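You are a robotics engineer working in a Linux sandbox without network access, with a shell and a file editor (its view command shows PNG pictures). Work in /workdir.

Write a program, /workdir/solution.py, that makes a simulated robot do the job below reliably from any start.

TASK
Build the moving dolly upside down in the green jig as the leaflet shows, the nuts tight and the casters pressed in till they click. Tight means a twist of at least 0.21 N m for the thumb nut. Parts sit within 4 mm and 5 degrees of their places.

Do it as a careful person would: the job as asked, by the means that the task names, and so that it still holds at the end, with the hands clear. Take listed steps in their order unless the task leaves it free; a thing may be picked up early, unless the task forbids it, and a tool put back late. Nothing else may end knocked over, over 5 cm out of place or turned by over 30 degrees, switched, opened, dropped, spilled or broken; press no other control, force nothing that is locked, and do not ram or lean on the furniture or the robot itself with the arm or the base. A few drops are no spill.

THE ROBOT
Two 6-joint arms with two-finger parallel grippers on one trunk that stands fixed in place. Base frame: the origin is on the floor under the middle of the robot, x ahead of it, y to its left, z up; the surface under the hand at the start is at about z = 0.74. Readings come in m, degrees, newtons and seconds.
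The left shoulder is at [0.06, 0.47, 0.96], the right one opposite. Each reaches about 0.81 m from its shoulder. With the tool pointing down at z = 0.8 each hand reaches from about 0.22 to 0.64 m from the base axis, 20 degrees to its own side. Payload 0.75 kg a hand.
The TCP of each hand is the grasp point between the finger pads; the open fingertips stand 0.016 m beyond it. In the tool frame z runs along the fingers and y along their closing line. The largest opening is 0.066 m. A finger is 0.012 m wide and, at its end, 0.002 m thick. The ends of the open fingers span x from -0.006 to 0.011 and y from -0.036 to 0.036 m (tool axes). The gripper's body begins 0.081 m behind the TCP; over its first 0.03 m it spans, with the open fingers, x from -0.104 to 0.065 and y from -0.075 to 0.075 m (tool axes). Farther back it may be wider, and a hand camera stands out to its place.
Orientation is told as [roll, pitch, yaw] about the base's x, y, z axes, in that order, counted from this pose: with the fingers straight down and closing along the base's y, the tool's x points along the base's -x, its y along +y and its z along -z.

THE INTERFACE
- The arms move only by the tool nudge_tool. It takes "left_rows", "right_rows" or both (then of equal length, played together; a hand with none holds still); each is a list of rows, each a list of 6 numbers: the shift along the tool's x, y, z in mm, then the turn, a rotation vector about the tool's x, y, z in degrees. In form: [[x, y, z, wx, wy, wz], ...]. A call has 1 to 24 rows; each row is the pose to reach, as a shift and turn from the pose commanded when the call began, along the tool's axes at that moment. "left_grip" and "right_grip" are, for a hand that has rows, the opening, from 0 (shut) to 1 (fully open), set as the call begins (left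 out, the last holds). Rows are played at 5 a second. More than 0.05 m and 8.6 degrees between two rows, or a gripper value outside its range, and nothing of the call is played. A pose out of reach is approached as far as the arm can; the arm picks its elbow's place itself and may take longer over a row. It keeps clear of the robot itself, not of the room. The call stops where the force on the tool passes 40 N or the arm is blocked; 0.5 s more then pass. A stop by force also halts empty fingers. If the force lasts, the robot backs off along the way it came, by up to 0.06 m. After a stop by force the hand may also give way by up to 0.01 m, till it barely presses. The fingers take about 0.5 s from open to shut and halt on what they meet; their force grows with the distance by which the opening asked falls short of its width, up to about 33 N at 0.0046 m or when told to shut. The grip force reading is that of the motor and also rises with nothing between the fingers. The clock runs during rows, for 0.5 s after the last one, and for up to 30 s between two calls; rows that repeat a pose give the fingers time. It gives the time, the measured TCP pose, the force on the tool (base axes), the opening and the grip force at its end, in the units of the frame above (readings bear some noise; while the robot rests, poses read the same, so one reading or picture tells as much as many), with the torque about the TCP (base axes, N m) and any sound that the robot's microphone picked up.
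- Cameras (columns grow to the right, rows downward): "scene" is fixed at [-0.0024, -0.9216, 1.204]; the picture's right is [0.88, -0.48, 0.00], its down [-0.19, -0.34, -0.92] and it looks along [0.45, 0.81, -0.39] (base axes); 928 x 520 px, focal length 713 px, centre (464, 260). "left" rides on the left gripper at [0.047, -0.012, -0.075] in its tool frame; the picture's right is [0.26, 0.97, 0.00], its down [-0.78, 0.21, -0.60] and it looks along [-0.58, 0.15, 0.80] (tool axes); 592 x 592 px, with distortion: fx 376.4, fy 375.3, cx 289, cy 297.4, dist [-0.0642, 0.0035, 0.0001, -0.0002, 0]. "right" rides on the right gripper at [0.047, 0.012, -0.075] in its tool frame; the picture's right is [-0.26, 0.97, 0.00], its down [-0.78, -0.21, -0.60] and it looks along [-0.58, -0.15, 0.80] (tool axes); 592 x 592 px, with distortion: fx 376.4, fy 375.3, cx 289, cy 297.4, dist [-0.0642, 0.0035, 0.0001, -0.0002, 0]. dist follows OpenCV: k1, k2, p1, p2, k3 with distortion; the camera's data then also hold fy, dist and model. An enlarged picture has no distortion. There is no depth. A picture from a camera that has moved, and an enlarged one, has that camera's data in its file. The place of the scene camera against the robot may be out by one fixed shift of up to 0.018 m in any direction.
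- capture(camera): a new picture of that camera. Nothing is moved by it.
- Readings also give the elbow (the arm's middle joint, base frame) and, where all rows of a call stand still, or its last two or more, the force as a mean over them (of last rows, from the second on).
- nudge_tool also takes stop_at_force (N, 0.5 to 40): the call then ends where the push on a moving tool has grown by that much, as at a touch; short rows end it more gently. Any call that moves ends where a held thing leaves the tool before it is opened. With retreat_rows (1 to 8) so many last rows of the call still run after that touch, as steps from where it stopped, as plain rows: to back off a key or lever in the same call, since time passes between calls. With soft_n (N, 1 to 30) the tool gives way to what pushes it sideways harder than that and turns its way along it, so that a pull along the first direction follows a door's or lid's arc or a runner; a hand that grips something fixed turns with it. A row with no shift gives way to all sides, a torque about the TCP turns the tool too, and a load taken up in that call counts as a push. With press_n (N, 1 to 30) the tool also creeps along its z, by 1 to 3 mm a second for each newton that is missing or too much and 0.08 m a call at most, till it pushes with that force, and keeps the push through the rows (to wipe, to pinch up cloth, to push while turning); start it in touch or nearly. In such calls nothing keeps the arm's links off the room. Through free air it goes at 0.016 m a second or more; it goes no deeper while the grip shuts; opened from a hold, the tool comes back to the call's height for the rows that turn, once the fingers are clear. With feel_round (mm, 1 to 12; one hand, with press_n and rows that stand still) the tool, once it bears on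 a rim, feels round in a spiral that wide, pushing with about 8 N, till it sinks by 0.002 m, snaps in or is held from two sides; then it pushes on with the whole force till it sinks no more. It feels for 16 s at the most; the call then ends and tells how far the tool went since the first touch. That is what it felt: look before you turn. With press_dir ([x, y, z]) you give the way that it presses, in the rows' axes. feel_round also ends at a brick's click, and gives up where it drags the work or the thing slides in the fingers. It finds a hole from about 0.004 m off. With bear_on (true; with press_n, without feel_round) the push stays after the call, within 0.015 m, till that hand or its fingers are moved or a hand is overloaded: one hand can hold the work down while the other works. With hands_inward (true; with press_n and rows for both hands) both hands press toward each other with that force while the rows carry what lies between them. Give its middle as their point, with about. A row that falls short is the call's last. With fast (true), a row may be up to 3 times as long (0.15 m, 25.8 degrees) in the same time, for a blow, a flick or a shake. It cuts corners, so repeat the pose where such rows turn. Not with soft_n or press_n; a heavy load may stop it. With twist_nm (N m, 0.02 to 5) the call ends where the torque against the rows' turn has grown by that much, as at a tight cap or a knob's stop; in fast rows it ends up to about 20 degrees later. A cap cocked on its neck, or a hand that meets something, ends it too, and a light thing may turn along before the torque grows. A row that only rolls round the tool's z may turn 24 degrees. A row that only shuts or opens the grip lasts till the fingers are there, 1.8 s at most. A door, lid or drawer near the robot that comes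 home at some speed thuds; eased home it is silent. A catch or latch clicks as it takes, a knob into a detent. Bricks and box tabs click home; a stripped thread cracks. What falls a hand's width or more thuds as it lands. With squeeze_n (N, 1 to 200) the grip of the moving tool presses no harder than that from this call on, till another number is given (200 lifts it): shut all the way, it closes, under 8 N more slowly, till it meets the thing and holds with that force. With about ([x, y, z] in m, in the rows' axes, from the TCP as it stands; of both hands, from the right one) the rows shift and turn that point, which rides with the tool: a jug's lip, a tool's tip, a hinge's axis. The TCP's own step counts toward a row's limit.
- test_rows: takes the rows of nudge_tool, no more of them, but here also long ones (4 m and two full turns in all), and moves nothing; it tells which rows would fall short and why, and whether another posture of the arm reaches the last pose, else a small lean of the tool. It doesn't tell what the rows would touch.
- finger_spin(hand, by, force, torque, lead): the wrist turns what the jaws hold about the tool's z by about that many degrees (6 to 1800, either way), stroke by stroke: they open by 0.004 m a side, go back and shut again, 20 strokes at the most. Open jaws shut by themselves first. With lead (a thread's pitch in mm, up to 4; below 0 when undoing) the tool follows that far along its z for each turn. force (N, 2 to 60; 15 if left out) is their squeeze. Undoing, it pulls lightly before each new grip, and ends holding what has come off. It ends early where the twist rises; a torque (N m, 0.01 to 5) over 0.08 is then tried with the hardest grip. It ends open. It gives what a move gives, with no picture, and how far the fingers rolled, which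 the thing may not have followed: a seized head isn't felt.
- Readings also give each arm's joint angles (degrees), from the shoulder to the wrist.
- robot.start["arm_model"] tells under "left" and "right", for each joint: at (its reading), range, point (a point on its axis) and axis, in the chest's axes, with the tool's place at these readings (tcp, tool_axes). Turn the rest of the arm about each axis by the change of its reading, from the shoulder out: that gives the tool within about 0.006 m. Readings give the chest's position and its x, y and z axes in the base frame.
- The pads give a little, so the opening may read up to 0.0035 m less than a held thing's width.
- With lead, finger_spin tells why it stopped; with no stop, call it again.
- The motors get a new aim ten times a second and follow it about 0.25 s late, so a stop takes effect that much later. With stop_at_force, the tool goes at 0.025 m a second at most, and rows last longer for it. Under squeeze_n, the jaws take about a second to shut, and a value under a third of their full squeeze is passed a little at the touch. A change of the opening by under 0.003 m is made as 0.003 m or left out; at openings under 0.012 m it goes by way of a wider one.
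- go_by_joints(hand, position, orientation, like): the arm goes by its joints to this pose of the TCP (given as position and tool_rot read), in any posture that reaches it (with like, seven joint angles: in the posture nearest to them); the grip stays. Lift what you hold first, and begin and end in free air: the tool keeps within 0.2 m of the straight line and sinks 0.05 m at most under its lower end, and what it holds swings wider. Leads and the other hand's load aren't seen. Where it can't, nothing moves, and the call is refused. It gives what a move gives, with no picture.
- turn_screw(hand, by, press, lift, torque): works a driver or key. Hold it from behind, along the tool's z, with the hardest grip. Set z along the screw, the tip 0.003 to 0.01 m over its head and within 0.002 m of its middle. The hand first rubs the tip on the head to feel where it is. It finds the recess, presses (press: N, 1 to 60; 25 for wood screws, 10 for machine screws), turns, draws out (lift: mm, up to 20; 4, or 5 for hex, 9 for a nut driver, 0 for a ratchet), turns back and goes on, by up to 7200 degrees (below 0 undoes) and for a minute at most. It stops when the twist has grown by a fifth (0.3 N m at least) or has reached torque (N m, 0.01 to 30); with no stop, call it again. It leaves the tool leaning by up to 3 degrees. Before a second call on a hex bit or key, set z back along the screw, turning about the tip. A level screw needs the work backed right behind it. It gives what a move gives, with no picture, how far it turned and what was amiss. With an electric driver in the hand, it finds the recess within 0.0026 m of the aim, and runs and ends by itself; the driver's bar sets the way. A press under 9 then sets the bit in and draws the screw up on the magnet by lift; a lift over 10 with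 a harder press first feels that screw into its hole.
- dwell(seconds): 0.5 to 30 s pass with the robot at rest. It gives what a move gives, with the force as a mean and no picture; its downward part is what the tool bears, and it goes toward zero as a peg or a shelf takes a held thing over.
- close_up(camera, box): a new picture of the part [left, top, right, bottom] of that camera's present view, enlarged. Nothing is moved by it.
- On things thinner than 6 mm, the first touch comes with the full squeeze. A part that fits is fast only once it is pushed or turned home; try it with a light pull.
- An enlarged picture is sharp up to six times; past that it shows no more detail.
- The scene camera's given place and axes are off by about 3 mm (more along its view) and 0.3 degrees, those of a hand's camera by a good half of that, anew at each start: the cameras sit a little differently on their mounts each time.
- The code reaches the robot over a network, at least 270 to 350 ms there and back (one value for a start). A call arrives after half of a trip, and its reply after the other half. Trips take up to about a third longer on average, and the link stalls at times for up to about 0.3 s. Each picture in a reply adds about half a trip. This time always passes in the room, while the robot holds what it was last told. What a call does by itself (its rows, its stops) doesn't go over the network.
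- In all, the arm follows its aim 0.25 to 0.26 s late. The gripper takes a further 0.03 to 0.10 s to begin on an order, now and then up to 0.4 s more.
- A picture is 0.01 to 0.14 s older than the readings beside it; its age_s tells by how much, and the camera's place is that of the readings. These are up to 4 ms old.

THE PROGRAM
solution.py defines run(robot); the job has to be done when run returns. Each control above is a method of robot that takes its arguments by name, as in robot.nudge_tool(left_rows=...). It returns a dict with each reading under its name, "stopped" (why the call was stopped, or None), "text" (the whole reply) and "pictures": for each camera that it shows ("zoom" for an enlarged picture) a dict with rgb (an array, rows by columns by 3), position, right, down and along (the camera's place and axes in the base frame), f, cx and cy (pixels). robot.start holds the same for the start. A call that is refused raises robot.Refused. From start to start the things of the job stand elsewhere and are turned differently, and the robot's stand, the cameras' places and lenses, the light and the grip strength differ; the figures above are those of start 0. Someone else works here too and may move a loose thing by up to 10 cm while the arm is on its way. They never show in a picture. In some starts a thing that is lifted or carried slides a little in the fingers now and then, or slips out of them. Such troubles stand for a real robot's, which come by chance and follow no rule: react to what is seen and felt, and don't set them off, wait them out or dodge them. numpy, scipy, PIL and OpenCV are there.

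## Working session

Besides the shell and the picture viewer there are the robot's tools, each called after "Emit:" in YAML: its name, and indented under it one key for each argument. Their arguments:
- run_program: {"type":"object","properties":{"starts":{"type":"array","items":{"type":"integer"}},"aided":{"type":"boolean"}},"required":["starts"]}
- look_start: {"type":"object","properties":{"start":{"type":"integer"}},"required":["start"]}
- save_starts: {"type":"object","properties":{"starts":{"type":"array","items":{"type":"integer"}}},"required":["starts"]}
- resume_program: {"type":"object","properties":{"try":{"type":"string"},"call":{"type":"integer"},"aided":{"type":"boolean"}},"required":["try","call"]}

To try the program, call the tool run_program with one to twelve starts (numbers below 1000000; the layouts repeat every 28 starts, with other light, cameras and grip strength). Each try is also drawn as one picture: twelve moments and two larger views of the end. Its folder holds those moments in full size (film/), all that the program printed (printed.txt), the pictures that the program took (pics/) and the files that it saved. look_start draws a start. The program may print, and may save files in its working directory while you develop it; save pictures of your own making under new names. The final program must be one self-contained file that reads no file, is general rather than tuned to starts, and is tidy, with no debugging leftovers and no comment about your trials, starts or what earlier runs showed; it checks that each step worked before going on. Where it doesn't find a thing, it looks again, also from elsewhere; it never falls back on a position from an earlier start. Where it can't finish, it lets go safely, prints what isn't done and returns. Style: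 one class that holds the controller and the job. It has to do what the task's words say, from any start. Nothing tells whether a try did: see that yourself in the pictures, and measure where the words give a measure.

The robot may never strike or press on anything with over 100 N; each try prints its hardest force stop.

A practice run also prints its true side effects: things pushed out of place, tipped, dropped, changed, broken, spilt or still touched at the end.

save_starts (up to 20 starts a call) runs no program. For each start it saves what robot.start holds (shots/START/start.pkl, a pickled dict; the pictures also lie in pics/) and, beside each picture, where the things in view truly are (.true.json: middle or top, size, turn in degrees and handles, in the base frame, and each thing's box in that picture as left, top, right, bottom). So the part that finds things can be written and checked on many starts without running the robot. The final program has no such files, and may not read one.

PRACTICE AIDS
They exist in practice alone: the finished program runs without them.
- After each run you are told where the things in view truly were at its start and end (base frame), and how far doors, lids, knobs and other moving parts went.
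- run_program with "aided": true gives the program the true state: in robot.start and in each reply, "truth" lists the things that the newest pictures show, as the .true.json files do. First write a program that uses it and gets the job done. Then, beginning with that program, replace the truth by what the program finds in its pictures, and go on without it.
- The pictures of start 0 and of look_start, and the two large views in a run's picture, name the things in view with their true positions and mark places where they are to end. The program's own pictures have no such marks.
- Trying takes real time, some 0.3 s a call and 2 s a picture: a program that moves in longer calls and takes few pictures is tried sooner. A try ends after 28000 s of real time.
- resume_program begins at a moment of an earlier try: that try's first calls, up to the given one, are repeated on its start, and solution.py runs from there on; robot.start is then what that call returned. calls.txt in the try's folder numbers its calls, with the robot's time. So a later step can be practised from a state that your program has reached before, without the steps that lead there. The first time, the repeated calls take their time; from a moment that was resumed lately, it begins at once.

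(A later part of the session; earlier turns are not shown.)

Emit:
run_program:
  starts: [53,56,57,59,60,61,63,64,65,66,67,70]

```text
start 53: the program ran to its end; ended at 1835 s after 803 calls; force stops 0; side effects: none; picture: runs/042_start53/film.png
truly, at the start (base frame, m): middle slat middle [0.621, -0.085, 0.759], turned -6.0 degrees; carpeted rail middle [0.441, -0.32, 0.767], turned -92.0 degrees; long board middle [0.473, 0.149, 0.749], turned 2.0 degrees; carpeted rail middle [0.439, 0.321, 0.767], turned 78.0 degrees; long board middle [0.449, 0.221, 0.749], turned 0.0 degrees; washer middle [0.36, -0.493, 0.757], turned -90.0 degrees; washer middle [0.436, -0.494, 0.753], turned -97.0 degrees; washer middle [0.48, -0.493, 0.757], turned -90.0 degrees; washer middle [0.54, -0.493, 0.757], turned -90.0 degrees; thumb nut middle [0.654, -0.482, 0.747], turned 113.0 degrees; caster middle [0.28, -0.533, 0.755], turned 31.0 degrees; thumb nut middle [0.594, -0.469, 0.747], turned -90.0 degrees; caster middle [0.33, -0.274, 0.755], turned 90.0 degrees; thumb nut middle [0.59, -0.325, 0.747], turned 69.0 degrees; caster middle [0.394, -0.452, 0.755], turned 67.0 degrees; thumb nut middle [0.731, -0.337, 0.747], turned 72.0 degrees
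truly, at the end (base frame, m): middle slat middle [0.446, -0.077, 0.771], turned 90.0 degrees; carpeted rail middle [0.446, -0.177, 0.779], turned -90.0 degrees; long board middle [0.523, -0.078, 0.783], turned -89.0 degrees; carpeted rail middle [0.444, 0.022, 0.779], turned -91.0 degrees; long board middle [0.368, -0.077, 0.783], turned 90.0 degrees; washer middle [0.367, 0.024, 0.793], turned 120.0 degrees; washer middle [0.367, -0.177, 0.793], turned -50.0 degrees; washer middle [0.522, 0.022, 0.793], turned 23.0 degrees; thumb nut middle [0.368, -0.177, 0.801], turned 171.0 degrees; caster middle [0.369, -0.222, 0.808], turned -90.0 degrees; thumb nut middle [0.524, -0.178, 0.801], turned -115.0 degrees; caster middle [0.521, 0.06, 0.808], turned -89.0 degrees; thumb nut middle [0.522, 0.022, 0.801], turned 96.0 degrees; caster middle [0.525, -0.224, 0.808], turned -90.0 degrees; thumb nut middle [0.366, 0.023, 0.801], turned 102.0 degrees; caster middle [0.367, 0.062, 0.808], turned -90.0 degrees
The dolly is built.

start 56: the program ran to its end; ended at 791 s after 331 calls; force stops 0; side effects: none; picture: runs/042_start56/film.png
truly, at the start (base frame, m): middle slat middle [0.624, -0.06, 0.759], turned 1.0 degrees; carpeted rail middle [0.405, -0.306, 0.767], turned -90.0 degrees; long board middle [0.455, 0.131, 0.749], turned -2.0 degrees; carpeted rail middle [0.486, 0.363, 0.767], turned 132.0 degrees; long board middle [0.465, 0.214, 0.749], turned 1.0 degrees; washer middle [0.377, -0.494, 0.753], turned -87.0 degrees; washer middle [0.42, -0.493, 0.757], turned -90.0 degrees; washer middle [0.48, -0.493, 0.757], turned -90.0 degrees; washer middle [0.54, -0.493, 0.757], turned -90.0 degrees; thumb nut middle [0.28, -0.166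, 0.747], turned -126.0 degrees; caster middle [0.276, -0.386, 0.755], turned -15.0 degrees; thumb nut middle [0.717, -0.346, 0.747], turned -111.0 degrees; caster middle [0.407, -0.217, 0.771], turned 116.0 degrees; thumb nut middle [0.267, -0.259, 0.747], turned 3.0 degrees; caster middle [0.602, -0.494, 0.755], turned 164.0 degrees; thumb nut middle [0.642, -0.36, 0.747], turned 75.0 degrees
truly, at the end (base frame, m): middle slat middle [0.444, -0.078, 0.771], turned 90.0 degrees; carpeted rail middle [0.446, -0.178, 0.779], turned -90.0 degrees; long board middle [0.423, -0.031, 0.783], turned -97.0 degrees; carpeted rail middle [0.445, 0.023, 0.779], turned 90.0 degrees; long board middle [0.523, -0.077, 0.783], turned -90.0 degrees; washer middle [0.377, -0.494, 0.753], turned -87.0 degrees; washer middle [0.42, -0.493, 0.757], turned -90.0 degrees; washer middle [0.48, -0.493, 0.757], turned -90.0 degrees; washer middle [0.54, -0.493, 0.757], turned -90.0 degrees; thumb nut middle [0.28, -0.166, 0.747], turned -126.0 degrees; caster middle [0.276, -0.386, 0.755], turned -15.0 degrees; thumb nut middle [0.717, -0.346, 0.747], turned -111.0 degrees; caster middle [0.565, -0.397, 0.776], turned 14.0 degrees; thumb nut middle [0.267, -0.259, 0.747], turned 3.0 degrees; caster middle [0.602, -0.494, 0.755], turned 164.0 degrees; thumb nut middle [0.642, -0.36, 0.747], turned 75.0 degrees
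Setback with a rail: the right arm was stopped: stopped in row 7 (right hand): the held thing left the tool; the commanded pose is now the measured one.
Setback with a board: the right arm was stopped: stopped in row 5 (right hand): the held thing left the tool; the commanded pose is now the measured one.
Setback with a board: the board was hemmed in.
Setback with a board: no arm can take the board where it has to go.
Setback with a board: no arm can take the board where it has to go.
Setback with a board: no arm can take the board where it has to go.
Setback with a board: no arm can take the board where it has to go.
Setback with a board: no arm can take the board where it has to go.
Setback with a board: no arm can take the board where it has to go.
Setback with a board: no arm can take the board where it has to go.
Setback with a board: no arm can take the board where it has to go.
Setback with a board: no arm can take the board where it has to go.
Setback with a board: no arm can take the board where it has to go.
Stopped: no arm can take the board where it has to go. Not done: the boards; the washers; the nuts; the casters.

start 57: the program ran to its end; ended at 1845 s after 820 calls; force stops 0; side effects: none; picture: runs/042_start57/film.png
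truly, at the start (base frame, m): middle slat middle [0.625, -0.126, 0.759], turned -3.0 degrees; carpeted rail middle [0.379, -0.32, 0.767], turned -90.0 degrees; long board middle [0.495, 0.145, 0.749], turned 1.0 degrees; carpeted rail middle [0.514, 0.36, 0.767], turned 51.0 degrees; long board middle [0.473, 0.223, 0.749], turned 2.0 degrees; washer middle [0.36, -0.493, 0.757], turned -90.0 degrees; washer middle [0.42, -0.493, 0.757], turned -90.0 degrees; washer middle [0.48, -0.493, 0.757], turned -90.0 degrees; washer middle [0.524, -0.495, 0.753], turned -90.0 degrees; thumb nut middle [0.63, -0.283, 0.747], turned -17.0 degrees; caster middle [0.545, -0.293, 0.755], turned -92.0 degrees; thumb nut middle [0.429, -0.443, 0.747], turned 120.0 degrees; caster middle [0.284, -0.465, 0.755], turned -34.0 degrees; thumb nut middle [0.62, -0.494, 0.747], turned 113.0 degrees; caster middle [0.622, -0.389, 0.755], turned -4.0 degrees; thumb nut middle [0.533, -0.454, 0.747], turned 163.0 degrees
truly, at the end (base frame, m): middle slat middle [0.445, -0.078, 0.771], turned -90.0 degrees; carpeted rail middle [0.446, -0.177, 0.779], turned -90.0 degrees; long board middle [0.523, -0.077, 0.783], turned -89.0 degrees; carpeted rail middle [0.445, 0.023, 0.779], turned -90.0 degrees; long board middle [0.368, -0.077, 0.783], turned -90.0 degrees; washer middle [0.368, 0.023, 0.793], turned -150.0 degrees; washer middle [0.368, -0.177, 0.793], turned -91.0 degrees; washer middle [0.523, 0.023, 0.793], turned -92.0 degrees; thumb nut middle [0.523, 0.022, 0.801], turned -79.0 degrees; caster middle [0.522, 0.061, 0.808], turned -89.0 degrees; thumb nut middle [0.367, 0.023, 0.801], turned 138.0 degrees; caster middle [0.368, -0.223, 0.808], turned -89.0 degrees;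 thumb nut middle [0.368, -0.177, 0.801], turned 175.0 degrees; caster middle [0.368, 0.061, 0.808], turned -90.0 degrees; thumb nut middle [0.524, -0.177, 0.801], turned 173.0 degrees; caster middle [0.525, -0.223, 0.808], turned -90.0 degrees
The dolly is built.

start 59: the program ran to its end; ended at 1929 s after 815 calls; force stops 0; side effects: none; picture: runs/042_start59/film.png
truly, at the start (base frame, m): middle slat middle [0.621, -0.078, 0.759], turned 0.0 degrees; carpeted rail middle [0.405, -0.306, 0.767], turned -90.0 degrees; long board middle [0.464, 0.135, 0.749], turned -7.0 degrees; carpeted rail middle [0.525, 0.321, 0.767], turned -81.0 degrees; long board middle [0.46, 0.225, 0.749], turned 0.0 degrees; washer middle [0.36, -0.493, 0.757], turned -90.0 degrees; washer middle [0.42, -0.492, 0.757], turned -88.0 degrees; washer middle [0.497, -0.496, 0.753], turned -91.0 degrees; washer middle [0.54, -0.493, 0.757], turned -90.0 degrees; thumb nut middle [0.711, -0.48, 0.747], turned -73.0 degrees; caster middle [0.281, -0.39, 0.755], turned 147.0 degrees; thumb nut middle [0.615, -0.287, 0.747], turned 118.0 degrees; caster middle [0.286, -0.475, 0.755], turned -119.0 degrees; thumb nut middle [0.594, -0.346, 0.747], turned -89.0 degrees; caster middle [0.698, -0.367, 0.755], turned 39.0 degrees; thumb nut middle [0.637, -0.464, 0.747], turned 82.0 degrees
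truly, at the end (base frame, m): middle slat middle [0.445, -0.077, 0.771], turned -90.0 degrees; carpeted rail middle [0.446, -0.177, 0.779], turned -90.0 degrees; long board middle [0.523, -0.078, 0.783], turned -90.0 degrees; carpeted rail middle [0.446, 0.023, 0.779], turned 90.0 degrees; long board middle [0.368, -0.077, 0.783], turned -90.0 degrees; washer middle [0.367, 0.022, 0.793], turned 105.0 degrees; washer middle [0.367, -0.177, 0.793], turned 37.0 degrees; washer middle [0.523, 0.023, 0.793], turned -91.0 degrees; thumb nut middle [0.368, -0.177, 0.801], turned -83.0 degrees; caster middle [0.368, 0.061, 0.808], turned -90.0 degrees; thumb nut middle [0.524, 0.022, 0.801], turned 60.0 degrees; caster middle [0.367, -0.223, 0.808], turned -90.0 degrees; thumb nut middle [0.368, 0.023, 0.801], turned -36.0 degrees; caster middle [0.524, -0.223, 0.808], turned -91.0 degrees; thumb nut middle [0.524, -0.177, 0.801], turned 100.0 degrees; caster middle [0.523, 0.061, 0.808], turned -89.0 degrees
The dolly is built.

start 60: the program ran to its end; ended at 2061 s after 917 calls; force stops 0; side effects: none; picture: runs/042_start60/film.png
truly, at the start (base frame, m): middle slat middle [0.616, -0.121, 0.759], turned 3.0 degrees; carpeted rail middle [0.405, -0.309, 0.767], turned 91.0 degrees; long board middle [0.469, 0.149, 0.749], turned 0.0 degrees; carpeted rail middle [0.484, 0.315, 0.767], turned -89.0 degrees; long board middle [0.489, 0.22, 0.749], turned 179.0 degrees; washer middle [0.36, -0.492, 0.757], turned -90.0 degrees; washer middle [0.42, -0.492, 0.757], turned -90.0 degrees; washer middle [0.48, -0.492, 0.757], turned -90.0 degrees; washer middle [0.54, -0.492, 0.757], turned -90.0 degrees; thumb nut middle [0.619,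 -0.452, 0.747], turned 24.0 degrees; caster middle [0.288, -0.18, 0.755], turned -130.0 degrees; thumb nut middle [0.636, -0.294, 0.747], turned 115.0 degrees; caster middle [0.285, -0.544, 0.753], turned 177.0 degrees; thumb nut middle [0.284, -0.46, 0.747], turned 101.0 degrees; caster middle [0.41, -0.44, 0.755], turned 52.0 degrees; thumb nut middle [0.658, -0.388, 0.747], turned 179.0 degrees
truly, at the end (base frame, m): middle slat middle [0.445, -0.077, 0.771], turned -90.0 degrees; carpeted rail middle [0.445, -0.177, 0.779], turned 90.0 degrees; long board middle [0.523, -0.077, 0.783], turned -89.0 degrees; carpeted rail middle [0.445, 0.023, 0.779], turned 90.0 degrees; long board middle [0.368, -0.077, 0.783], turned -90.0 degrees; washer middle [0.367, 0.023, 0.793], turned 105.0 degrees; washer middle [0.367, -0.177, 0.793], turned -66.0 degrees; washer middle [0.522, 0.022, 0.793], turned -110.0 degrees; thumb nut middle [0.367, -0.177, 0.801], turned 31.0 degrees; caster middle [0.521, 0.061, 0.808], turned -90.0 degrees; thumb nut middle [0.523, 0.022, 0.801], turned 62.0 degrees; caster middle [0.367, -0.223, 0.808], turned -90.0 degrees; thumb nut middle [0.367, 0.023, 0.801], turned -107.0 degrees; caster middle [0.368, 0.061, 0.808], turned -90.0 degrees; thumb nut middle [0.523, -0.177, 0.801], turned 178.0 degrees; caster middle [0.525, -0.223, 0.808], turned -90.0 degrees
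Setback with a caster: the caster is not where it was.
The dolly is built.

start 61: the program ran to its end; ended at 983 s after 341 calls; force stops 0; side effects: none; picture: runs/042_start61/film.png
truly, at the start (base frame, m): middle slat middle [0.626, -0.053, 0.759], turned 0.0 degrees; carpeted rail middle [0.406, -0.295, 0.767], turned -86.0 degrees; long board middle [0.483, 0.14, 0.749], turned -2.0 degrees; carpeted rail middle [0.385, 0.303, 0.767], turned 93.0 degrees; long board middle [0.469, 0.221, 0.749], turned 0.0 degrees; washer middle [0.36, -0.493, 0.757], turned -90.0 degrees; washer middle [0.436, -0.494, 0.753], turned -88.0 degrees; washer middle [0.48, -0.493, 0.757], turned -90.0 degrees; washer middle [0.522, -0.498, 0.753], turned -86.0 degrees; thumb nut middle [0.557, -0.289, 0.747], turned -9.0 degrees; caster middle [0.288, -0.375, 0.755], turned -49.0 degrees; thumb nut middle [0.617, -0.218, 0.747], turned -33.0 degrees; caster middle [0.547, -0.439, 0.755], turned -108.0 degrees; thumb nut middle [0.326, -0.53, 0.747], turned -125.0 degrees; caster middle [0.689, -0.492, 0.755], turned -3.0 degrees; thumb nut middle [0.298, -0.451, 0.747], turned 177.0 degrees
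truly, at the end (base frame, m): middle slat middle [0.626, -0.053, 0.759], turned 0.0 degrees; carpeted rail middle [0.445, -0.177, 0.779], turned -90.0 degrees; long board middle [0.483, 0.14, 0.749], turned -2.0 degrees; carpeted rail middle [0.385, 0.303, 0.767], turned 93.0 degrees; long board middle [0.469, 0.221, 0.749], turned 0.0 degrees; washer middle [0.511, -0.31, 0.741], turned 75.0 degrees; washer middle [0.436, -0.494, 0.753], turned -88.0 degrees; washer middle [0.48, -0.493, 0.757], turned -90.0 degrees; washer middle [0.522, -0.498, 0.753], turned -86.0 degrees; thumb nut middle [0.557, -0.289, 0.747], turned -9.0 degrees; caster middle [0.614, -0.451, 0.755], turned -30.0 degrees; thumb nut middle [0.617, -0.218, 0.747], turned -33.0 degrees; caster middle [0.433, -0.277, 0.755], turned -30.0 degrees; thumb nut middle [0.326, -0.53, 0.747], turned -125.0 degrees; caster middle [0.689, -0.492, 0.755], turned -3.0 degrees; thumb nut middle [0.514, -0.263, 0.747], turned -174.0 degrees
Setback with a slat: the fingers missed the slat.
Setback with a slat: the slat was hemmed in.
Setback with a caster: the right arm was stopped: stopped in row 4 (right hand): the held thing left the tool; the commanded pose is now the measured one.
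Setback with a slat: the slat was hemmed in.
Setback with a slat: the slat was hemmed in.
Setback with a slat: the slat was hemmed in.
Setback with a slat: the slat was hemmed in.
Setback with a washer: the washer cannot be brought to its place in this grip.
Setback with a slat: the slat was hemmed in.
Setback with a slat: the slat was hemmed in.
Setback with a slat: the slat was hemmed in.
Stopped: the slat was hemmed in. Not done: the rails and the slat; the boards; the washers; the nuts; the casters.

start 63: the program ran to its end; ended at 1985 s after 876 calls; force stops 0; side effects: none; picture: runs/042_start63/film.png
truly, at the start (base frame, m): middle slat middle [0.596, -0.033, 0.759], turned 2.0 degrees; carpeted rail middle [0.375, -0.302, 0.767], turned -83.0 degrees; long board middle [0.433, 0.144, 0.749], turned 3.0 degrees; carpeted rail middle [0.5, 0.34, 0.767], turned 87.0 degrees; long board middle [0.551, 0.252, 0.749], turned 2.0 degrees; washer middle [0.376, -0.497, 0.753], turned -97.0 degrees; washer middle [0.42, -0.493, 0.757], turned -90.0 degrees; washer middle [0.48, -0.493, 0.757], turned -90.0 degrees; washer middle [0.54, -0.493, 0.757], turned -90.0 degrees; thumb nut middle [0.561, -0.454, 0.747], turned -36.0 degrees; caster middle [0.306, -0.507, 0.756], turned 158.0 degrees; thumb nut middle [0.455, -0.46, 0.747], turned 100.0 degrees; caster middle [0.554, -0.262, 0.755], turned 69.0 degrees; thumb nut middle [0.57, -0.529, 0.747], turned 174.0 degrees; caster middle [0.351, -0.45, 0.76], turned -141.0 degrees; thumb nut middle [0.559, -0.33, 0.747], turned 60.0 degrees
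truly, at the end (base frame, m): middle slat middle [0.445, -0.077, 0.771], turned -90.0 degrees; carpeted rail middle [0.445, -0.177, 0.779], turned -90.0 degrees; long board middle [0.523, -0.077, 0.783], turned -89.0 degrees; carpeted rail middle [0.444, 0.023, 0.779], turned -90.0 degrees; long board middle [0.367, -0.076, 0.783], turned -90.0 degrees; washer middle [0.367, -0.177, 0.793], turned -80.0 degrees; washer middle [0.367, 0.023, 0.793], turned -142.0 degrees; washer middle [0.523, -0.177, 0.793], turned -91.0 degrees; washer middle [0.522, 0.023, 0.793], turned -91.0 degrees; thumb nut middle [0.523, -0.178, 0.801], turned -45.0 degrees; caster middle [0.366, -0.222, 0.808], turned -91.0 degrees; thumb nut middle [0.366, 0.023, 0.801], turned -148.0 degrees; caster middle [0.521, 0.061, 0.808], turned -90.0 degrees; thumb nut middle [0.367, -0.177, 0.801], turned -151.0 degrees; caster middle [0.367, 0.062, 0.808], turned -90.0 degrees; thumb nut middle [0.522, 0.022, 0.801], turned 91.0 degrees
The dolly is built.

start 64: the program ran to its end; ended at 2226 s after 987 calls; force stops 0; side effects: none; picture: runs/042_start64/film.png
truly, at the start (base frame, m): middle slat middle [0.624, -0.057, 0.759], turned 4.0 degrees; carpeted rail middle [0.405, -0.306, 0.767], turned -90.0 degrees; long board middle [0.482, 0.142, 0.749], turned -3.0 degrees; carpeted rail middle [0.392, 0.322, 0.767], turned -88.0 degrees; long board middle [0.48, 0.233, 0.749], turned 5.0 degrees; washer middle [0.36, -0.493, 0.757], turned -90.0 degrees; washer middle [0.42, -0.493, 0.757], turned -90.0 degrees; washer middle [0.464, -0.492, 0.753], turned -85.0 degrees; washer middle [0.523, -0.494, 0.753], turned -93.0 degrees; thumb nut middle [0.714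, -0.327, 0.747], turned 53.0 degrees; caster middle [0.287, -0.143, 0.755], turned -43.0 degrees; thumb nut middle [0.61, -0.275, 0.747], turned 38.0 degrees; caster middle [0.475, -0.215, 0.771], turned 98.0 degrees; thumb nut middle [0.609, -0.453, 0.747], turned 157.0 degrees; caster middle [0.702, -0.502, 0.755], turned 38.0 degrees; thumb nut middle [0.447, -0.445, 0.747], turned -102.0 degrees
truly, at the end (base frame, m): middle slat middle [0.445, -0.077, 0.771], turned 90.0 degrees; carpeted rail middle [0.446, -0.177, 0.779], turned -91.0 degrees; long board middle [0.523, -0.077, 0.783], turned -90.0 degrees; carpeted rail middle [0.445, 0.023, 0.779], turned 89.0 degrees; long board middle [0.368, -0.076, 0.783], turned -90.0 degrees; washer middle [0.367, 0.024, 0.793], turned 180.0 degrees; washer middle [0.368, -0.176, 0.793], turned -119.0 degrees; washer middle [0.524, -0.178, 0.793], turned -128.0 degrees; washer middle [0.522, 0.022, 0.793], turned 109.0 degrees; thumb nut middle [0.524, -0.178, 0.801], turned 26.0 degrees; caster middle [0.522, 0.061, 0.808], turned -90.0 degrees; thumb nut middle [0.523, 0.022, 0.801], turned -47.0 degrees; caster middle [0.367, 0.062, 0.808], turned -90.0 degrees; thumb nut middle [0.368, -0.177, 0.801], turned -145.0 degrees; caster middle [0.368, -0.222, 0.808], turned -90.0 degrees; thumb nut middle [0.367, 0.023, 0.801], turned 175.0 degrees
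Setback with a caster: the right arm was stopped: stopped in row 6 (right hand): the held thing left the tool; the commanded pose is now the measured one.
Setback with a caster: the caster is not where it was.
Setback with a caster: the right arm was stopped: stopped in row 5 (right hand): the held thing left the tool; the commanded pose is now the measured one.
Setback with a rail: the rail does not go in.
The dolly is built.

start 65: the program ran to its end; ended at 2004 s after 841 calls; force stops 0; side effects: none; picture: runs/042_start65/film.png
truly, at the start (base frame, m): middle slat middle [0.627, -0.081, 0.759], turned 3.0 degrees; carpeted rail middle [0.404, -0.305, 0.767], turned -90.0 degrees; long board middle [0.476, 0.13, 0.749], turned -1.0 degrees; carpeted rail middle [0.548, 0.332, 0.767], turned -86.0 degrees; long board middle [0.523, 0.241, 0.749], turned 4.0 degrees; washer middle [0.377, -0.489, 0.753], turned -95.0 degrees; washer middle [0.42, -0.492, 0.757], turned -90.0 degrees; washer middle [0.48, -0.492, 0.757], turned -90.0 degrees; washer middle [0.54, -0.492, 0.757], turned -90.0 degrees; thumb nut middle [0.607, -0.439, 0.747], turned -56.0 degrees; caster middle [0.288, -0.19, 0.755], turned -19.0 degrees; thumb nut middle [0.672, -0.375, 0.747], turned -3.0 degrees; caster middle [0.28, -0.452, 0.755], turned -97.0 degrees; thumb nut middle [0.674, -0.444, 0.747], turned 75.0 degrees; caster middle [0.594, -0.286, 0.755], turned -109.0 degrees; thumb nut middle [0.653, -0.512, 0.747], turned -46.0 degrees
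truly, at the end (base frame, m): middle slat middle [0.445, -0.078, 0.771], turned 90.0 degrees; carpeted rail middle [0.445, -0.177, 0.779], turned -91.0 degrees; long board middle [0.523, -0.079, 0.783], turned -90.0 degrees; carpeted rail middle [0.445, 0.022, 0.779], turned 89.0 degrees; long board middle [0.367, -0.078, 0.783], turned -90.0 degrees; washer middle [0.367, 0.023, 0.793], turned -68.0 degrees; washer middle [0.367, -0.176, 0.793], turned -29.0 degrees; washer middle [0.523, -0.178, 0.793], turned 15.0 degrees; washer middle [0.522, 0.021, 0.793], turned -115.0 degrees; thumb nut middle [0.367, 0.023, 0.801], turned 31.0 degrees; caster middle [0.522, 0.06, 0.808], turned -90.0 degrees; thumb nut middle [0.523, 0.022, 0.801], turned 25.0 degrees; caster middle [0.368, -0.223, 0.808], turned -90.0 degrees; thumb nut middle [0.523, -0.178, 0.801], turned 64.0 degrees; caster middle [0.367, 0.061, 0.808], turned -90.0 degrees; thumb nut middle [0.367, -0.177, 0.801], turned 0.0 degrees
Setback with a slat: the right arm was stopped: stopped in row 8 (right hand): the held thing left the tool; the commanded pose is now the measured one.
The dolly is built.

start 66: the program ran to its end; ended at 1938 s after 851 calls; force stops 0; side effects: none; picture: runs/042_start66/film.png
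truly, at the start (base frame, m): middle slat middle [0.61, -0.028, 0.759], turned -2.0 degrees; carpeted rail middle [0.378, -0.335, 0.767], turned 89.0 degrees; long board middle [0.493, 0.133, 0.749], turned 1.0 degrees; carpeted rail middle [0.434, 0.318, 0.767], turned 95.0 degrees; long board middle [0.505, 0.227, 0.749], turned -176.0 degrees; washer middle [0.36, -0.493, 0.757], turned -90.0 degrees; washer middle [0.42, -0.493, 0.757], turned -90.0 degrees; washer middle [0.496, -0.491, 0.753], turned -95.0 degrees; washer middle [0.54, -0.492, 0.76], turned -41.0 degrees; thumb nut middle [0.732, -0.398, 0.747], turned -110.0 degrees; caster middle [0.561, -0.298, 0.755], turned 120.0 degrees; thumb nut middle [0.331, -0.269, 0.747], turned 61.0 degrees; caster middle [0.462, -0.258, 0.755], turned 28.0 degrees; thumb nut middle [0.657, -0.375, 0.747], turned 142.0 degrees; caster middle [0.676, -0.49, 0.755], turned 117.0 degrees; thumb nut middle [0.266, -0.17, 0.747], turned -174.0 degrees
truly, at the end (base frame, m): middle slat middle [0.445, -0.077, 0.771], turned 90.0 degrees; carpeted rail middle [0.446, -0.178, 0.779], turned 90.0 degrees; long board middle [0.522, -0.078, 0.783], turned -90.0 degrees; carpeted rail middle [0.444, 0.022, 0.779], turned -90.0 degrees; long board middle [0.367, -0.078, 0.783], turned 90.0 degrees; washer middle [0.366, 0.022, 0.793], turned 121.0 degrees; washer middle [0.368, -0.178, 0.793], turned -74.0 degrees; washer middle [0.522, 0.022, 0.793], turned -64.0 degrees; washer middle [0.523, -0.178, 0.793], turned 20.0 degrees; thumb nut middle [0.368, -0.178, 0.801], turned -40.0 degrees; caster middle [0.367, 0.06, 0.808], turned -90.0 degrees; thumb nut middle [0.366, 0.022, 0.801], turned 176.0 degrees; caster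 middle [0.521, 0.06, 0.808], turned -89.0 degrees; thumb nut middle [0.524, -0.178, 0.801], turned 139.0 degrees; caster middle [0.367, -0.224, 0.808], turned -90.0 degrees; thumb nut middle [0.522, 0.021, 0.801], turned 171.0 degrees
Setback with a washer: the washer is not where it was.
The dolly is built.

start 67: the program ran to its end; ended at 1949 s after 822 calls; force stops 0; side effects: none; picture: runs/042_start67/film.png
truly, at the start (base frame, m): middle slat middle [0.612, -0.16, 0.759], turned -1.0 degrees; carpeted rail middle [0.444, -0.314, 0.767], turned -92.0 degrees; long board middle [0.476, 0.144, 0.749], turned 4.0 degrees; carpeted rail middle [0.454, 0.323, 0.767], turned 94.0 degrees; long board middle [0.474, 0.242, 0.749], turned 0.0 degrees; washer middle [0.36, -0.493, 0.757], turned -90.0 degrees; washer middle [0.42, -0.493, 0.757], turned -90.0 degrees; washer middle [0.48, -0.493, 0.757], turned -90.0 degrees; washer middle [0.541, -0.493, 0.757], turned -82.0 degrees; thumb nut middle [0.618, -0.472, 0.747], turned 153.0 degrees; caster middle [0.269, -0.352, 0.755], turned -52.0 degrees; thumb nut middle [0.651, -0.391, 0.747], turned 51.0 degrees; caster middle [0.304, -0.503, 0.755], turned 161.0 degrees; thumb nut middle [0.405, -0.456, 0.747], turned 147.0 degrees; caster middle [0.516, -0.484, 0.765], turned -101.0 degrees; thumb nut middle [0.749, -0.405, 0.747], turned -6.0 degrees
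truly, at the end (base frame, m): middle slat middle [0.444, -0.078, 0.771], turned -90.0 degrees; carpeted rail middle [0.445, -0.178, 0.779], turned -90.0 degrees; long board middle [0.522, -0.078, 0.783], turned -90.0 degrees; carpeted rail middle [0.445, 0.022, 0.779], turned -90.0 degrees; long board middle [0.367, -0.078, 0.783], turned -90.0 degrees; washer middle [0.367, 0.023, 0.793], turned -135.0 degrees; washer middle [0.522, -0.178, 0.793], turned -89.0 degrees; washer middle [0.523, 0.021, 0.793], turned -96.0 degrees; washer middle [0.366, -0.177, 0.793], turned -75.0 degrees; thumb nut middle [0.523, -0.178, 0.801], turned 178.0 degrees; caster middle [0.367, 0.061, 0.808], turned -90.0 degrees; thumb nut middle [0.523, 0.022, 0.801], turned -13.0 degrees; caster middle [0.367, -0.223, 0.808], turned -90.0 degrees; thumb nut middle [0.367, 0.023, 0.801], turned -148.0 degrees; caster middle [0.523, -0.224, 0.808], turned -90.0 degrees; thumb nut middle [0.367, -0.177, 0.801], turned 69.0 degrees
The dolly is built.

start 70: the program ran to its end; ended at 2016 s after 877 calls; force stops 0; side effects: none; picture: runs/042_start70/film.png
truly, at the start (base frame, m): middle slat middle [0.615, -0.063, 0.759], turned 1.0 degrees; carpeted rail middle [0.391, -0.295, 0.767], turned -100.0 degrees; long board middle [0.444, 0.142, 0.749], turned -1.0 degrees; carpeted rail middle [0.394, 0.342, 0.767], turned -80.0 degrees; long board middle [0.579, 0.227, 0.749], turned 0.0 degrees; washer middle [0.36, -0.492, 0.759], turned -90.0 degrees; washer middle [0.415, -0.49, 0.759], turned -106.0 degrees; washer middle [0.464, -0.495, 0.753], turned -93.0 degrees; thumb nut middle [0.567, -0.307, 0.747], turned -116.0 degrees; caster middle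 [0.292, -0.182, 0.755], turned 149.0 degrees; thumb nut middle [0.603, -0.242, 0.747], turned 147.0 degrees; caster middle [0.682, -0.38, 0.755], turned -121.0 degrees; thumb nut middle [0.732, -0.461, 0.747], turned 100.0 degrees; caster middle [0.5, -0.439, 0.755], turned 49.0 degrees; thumb nut middle [0.654, -0.467, 0.747], turned 1.0 degrees; caster middle [0.383, -0.455, 0.758], turned -143.0 degrees
truly, at the end (base frame, m): middle slat middle [0.445, -0.077, 0.771], turned 90.0 degrees; carpeted rail middle [0.446, -0.177, 0.779], turned -90.0 degrees; long board middle [0.523, -0.076, 0.783], turned -89.0 degrees; carpeted rail middle [0.444, 0.023, 0.779], turned 90.0 degrees; long board middle [0.367, -0.077, 0.783], turned -90.0 degrees; washer middle [0.368, -0.176, 0.793], turned -90.0 degrees; washer middle [0.524, -0.177, 0.793], turned 152.0 degrees; washer middle [0.366, 0.023, 0.793], turned 69.0 degrees; washer middle [0.522, 0.024, 0.793], turned -94.0 degrees; thumb nut middle [0.366, 0.023, 0.801], turned -76.0 degrees; caster middle [0.521, 0.062, 0.808], turned -89.0 degrees; thumb nut middle [0.522, 0.023, 0.801], turned 98.0 degrees; caster middle [0.368, -0.223, 0.808], turned -91.0 degrees; thumb nut middle [0.368, -0.177, 0.801], turned -150.0 degrees; caster middle [0.525, -0.222, 0.808], turned -90.0 degrees; thumb nut middle [0.524, -0.177, 0.801], turned 30.0 degrees
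The dolly is built.
```

View /workdir/runs/042_start56/film.png

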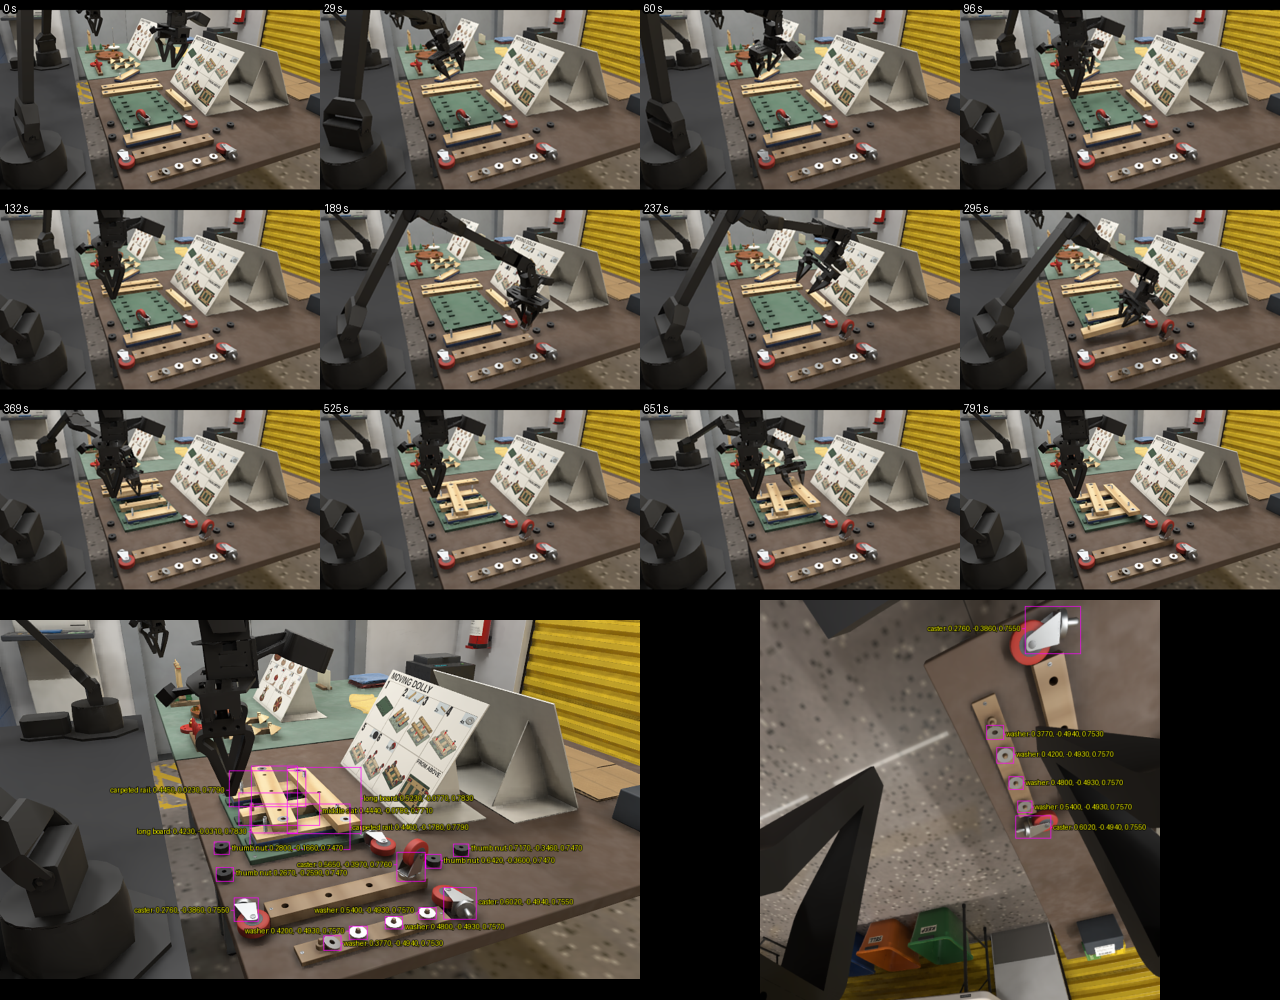

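View /workdir/runs/042_start61/film.png

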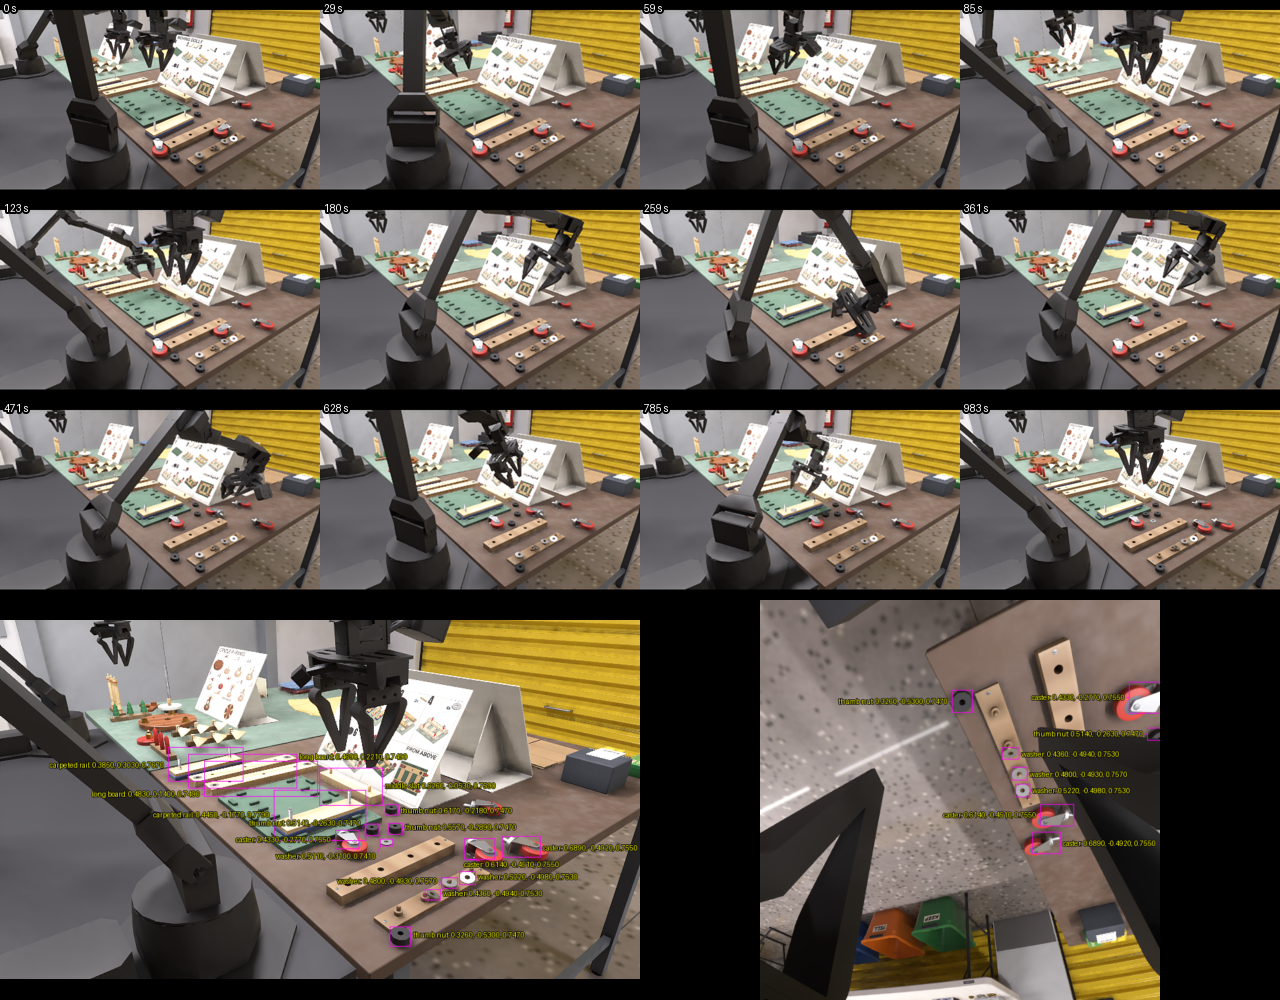

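```bash
cd /workdir; ls runs/042_start61/pics | head -100 | tr '\n' ' '; cat dev/st.py; cat dev/dry.py | head -70; sed -n '/^def efforts/,/return np.where(likely/p' solution.py
```

```text
000_left.json 000_left.png 000_right.json 000_right.png 000_scene.json 000_scene.png 006_right.json 006_right.png 009_right.json 009_right.png 012_right.json 012_right.png 014_right.json 014_right.png 018_right.json 018_right.png 021_right.json 021_right.png 023_right.json 023_right.png 026_right.json 026_right.png 028_right.json 028_right.png 031_right.json 031_right.png 034_right.json 034_right.png 036_right.json 036_right.png 039_right.json 039_right.png 041_right.json 041_right.png 044_right.json 044_right.png 046_right.json 046_right.png 049_right.json 049_right.png 053_left.json 053_left.png 055_left.json 055_left.png 058_left.json 058_left.png 060_left.json 060_left.png 064_left.json 064_left.png 067_left.json 067_left.png 069_left.json 069_left.png 072_left.json 072_left.png 074_left.json 074_left.png 076_left.json 076_left.png 079_left.json 079_left.png 081_left.json 081_left.png 084_left.json 084_left.png 088_right.json 088_right.png 090_right.json 090_right.png 093_right.json 093_right.png 096_right.json 096_right.png 102_right.json 102_right.png 105_right.json 105_right.png 109_right.json 109_right.png 114_right.json 114_right.png 116_right.json 116_right.png 119_right.json 119_right.png 122_right.json 122_right.png 133_right.json 133_right.png 135_right.json 135_right.png 137_right.json 137_right.png 140_right.json 140_right.png 146_right.json 146_right.png 148_right.json 148_right.png import sys; sys.path.insert(0,'/workdir/dev')
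from t5 import *
def state(run,label='survey'):
    t=[float(l.split()[1]) for l in open(f'/workdir/runs/{run}/log.txt') if 'MARK '+label in l][0]
    arms=pickle.load(open(f'/workdir/runs/{run}/arms.pkl','rb'))
    fs=[f for f in glob.glob('/workdir/ck/*.pkl') if abs(float(os.path.basename(f).split('_')[0])-t)<.06]
    f=min(fs,key=lambda f:norm(pickle.load(open(f,'rb'))['arms'][0].errors-arms[0].errors))
    import shutil; shutil.copy(f,'/workdir/ck/9999.0_0_0.pkl'); b=Dry.at(9999); os.remove('/workdir/ck/9999.0_0_0.pkl'); return b
import sys; sys.path.insert(0,'/workdir/dev'); sys.path.insert(0,'/workdir')
import harness,solution
b=harness.Dry.at(float(sys.argv[1])); harness.Dev.open=classmethod(lambda c,r:(b,True)); solution.run(None)
import resource; print("Maximum res",resource.getrusage(0).ru_maxrss/1000)
def efforts(arm, room, frames, poses, widths, axial=False, lenient=False):
    """For each frame of a thing and each grip, how awkward it is for an arm; infinite if impossible.

    The hand must also be able to rise from there and, if axial, to draw back along its fingers.
    """
    tools = frames[:, None] @ poses
    slant = np.degrees(np.arccos(np.clip(-tools[..., 2, 2], -1, 1)))
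    wrist = spot(tools, (-HAND - 60) * Z) - arm.shoulder - arm.errors[:3]
    likely = (slant < 68 + 10 * lenient) & (np.abs(tools[..., 2, 1]) < 0.75 + 0.1 * lenient)
    likely &= (wrist[..., 0] > 150) | (wrist[..., 2] > 0) | lenient
    cost, limit = np.where(likely, np.maximum(slant - 50, 0) / 5, np.inf), 14 + 16 * lenient
    exits = [] if lenient else [shifted(tools, 45 * Z)] + [tools @ pose(-70 * Z)] * axial
    for weight, there in zip((1, 0.2, 0.2), [tools] + exits):
        if (cost < limit).any():
            cost[cost < limit] += weight * strain(joints_for(arm, there[cost < limit]))
    likely = cost < limit
    gaps = hand_gap(room, tools[likely], np.broadcast_to(np.minimum(widths + 7, WIDE), cost.shape)[likely])
    cost[likely] += np.where(gaps > 0.5 - 2.5 * lenient, np.maximum(5 - gaps, 0) ** 2 / 3, np.inf)
    return np.where(likely, cost, np.inf)
```

Emit:
save_starts:
  starts: [56,61]

```text
shots/56: start.pkl, pics/000_scene.true.json, pics/000_right.true.json, pics/000_left.true.json
shots/61: start.pkl, pics/000_scene.true.json, pics/000_right.true.json, pics/000_left.true.json
```

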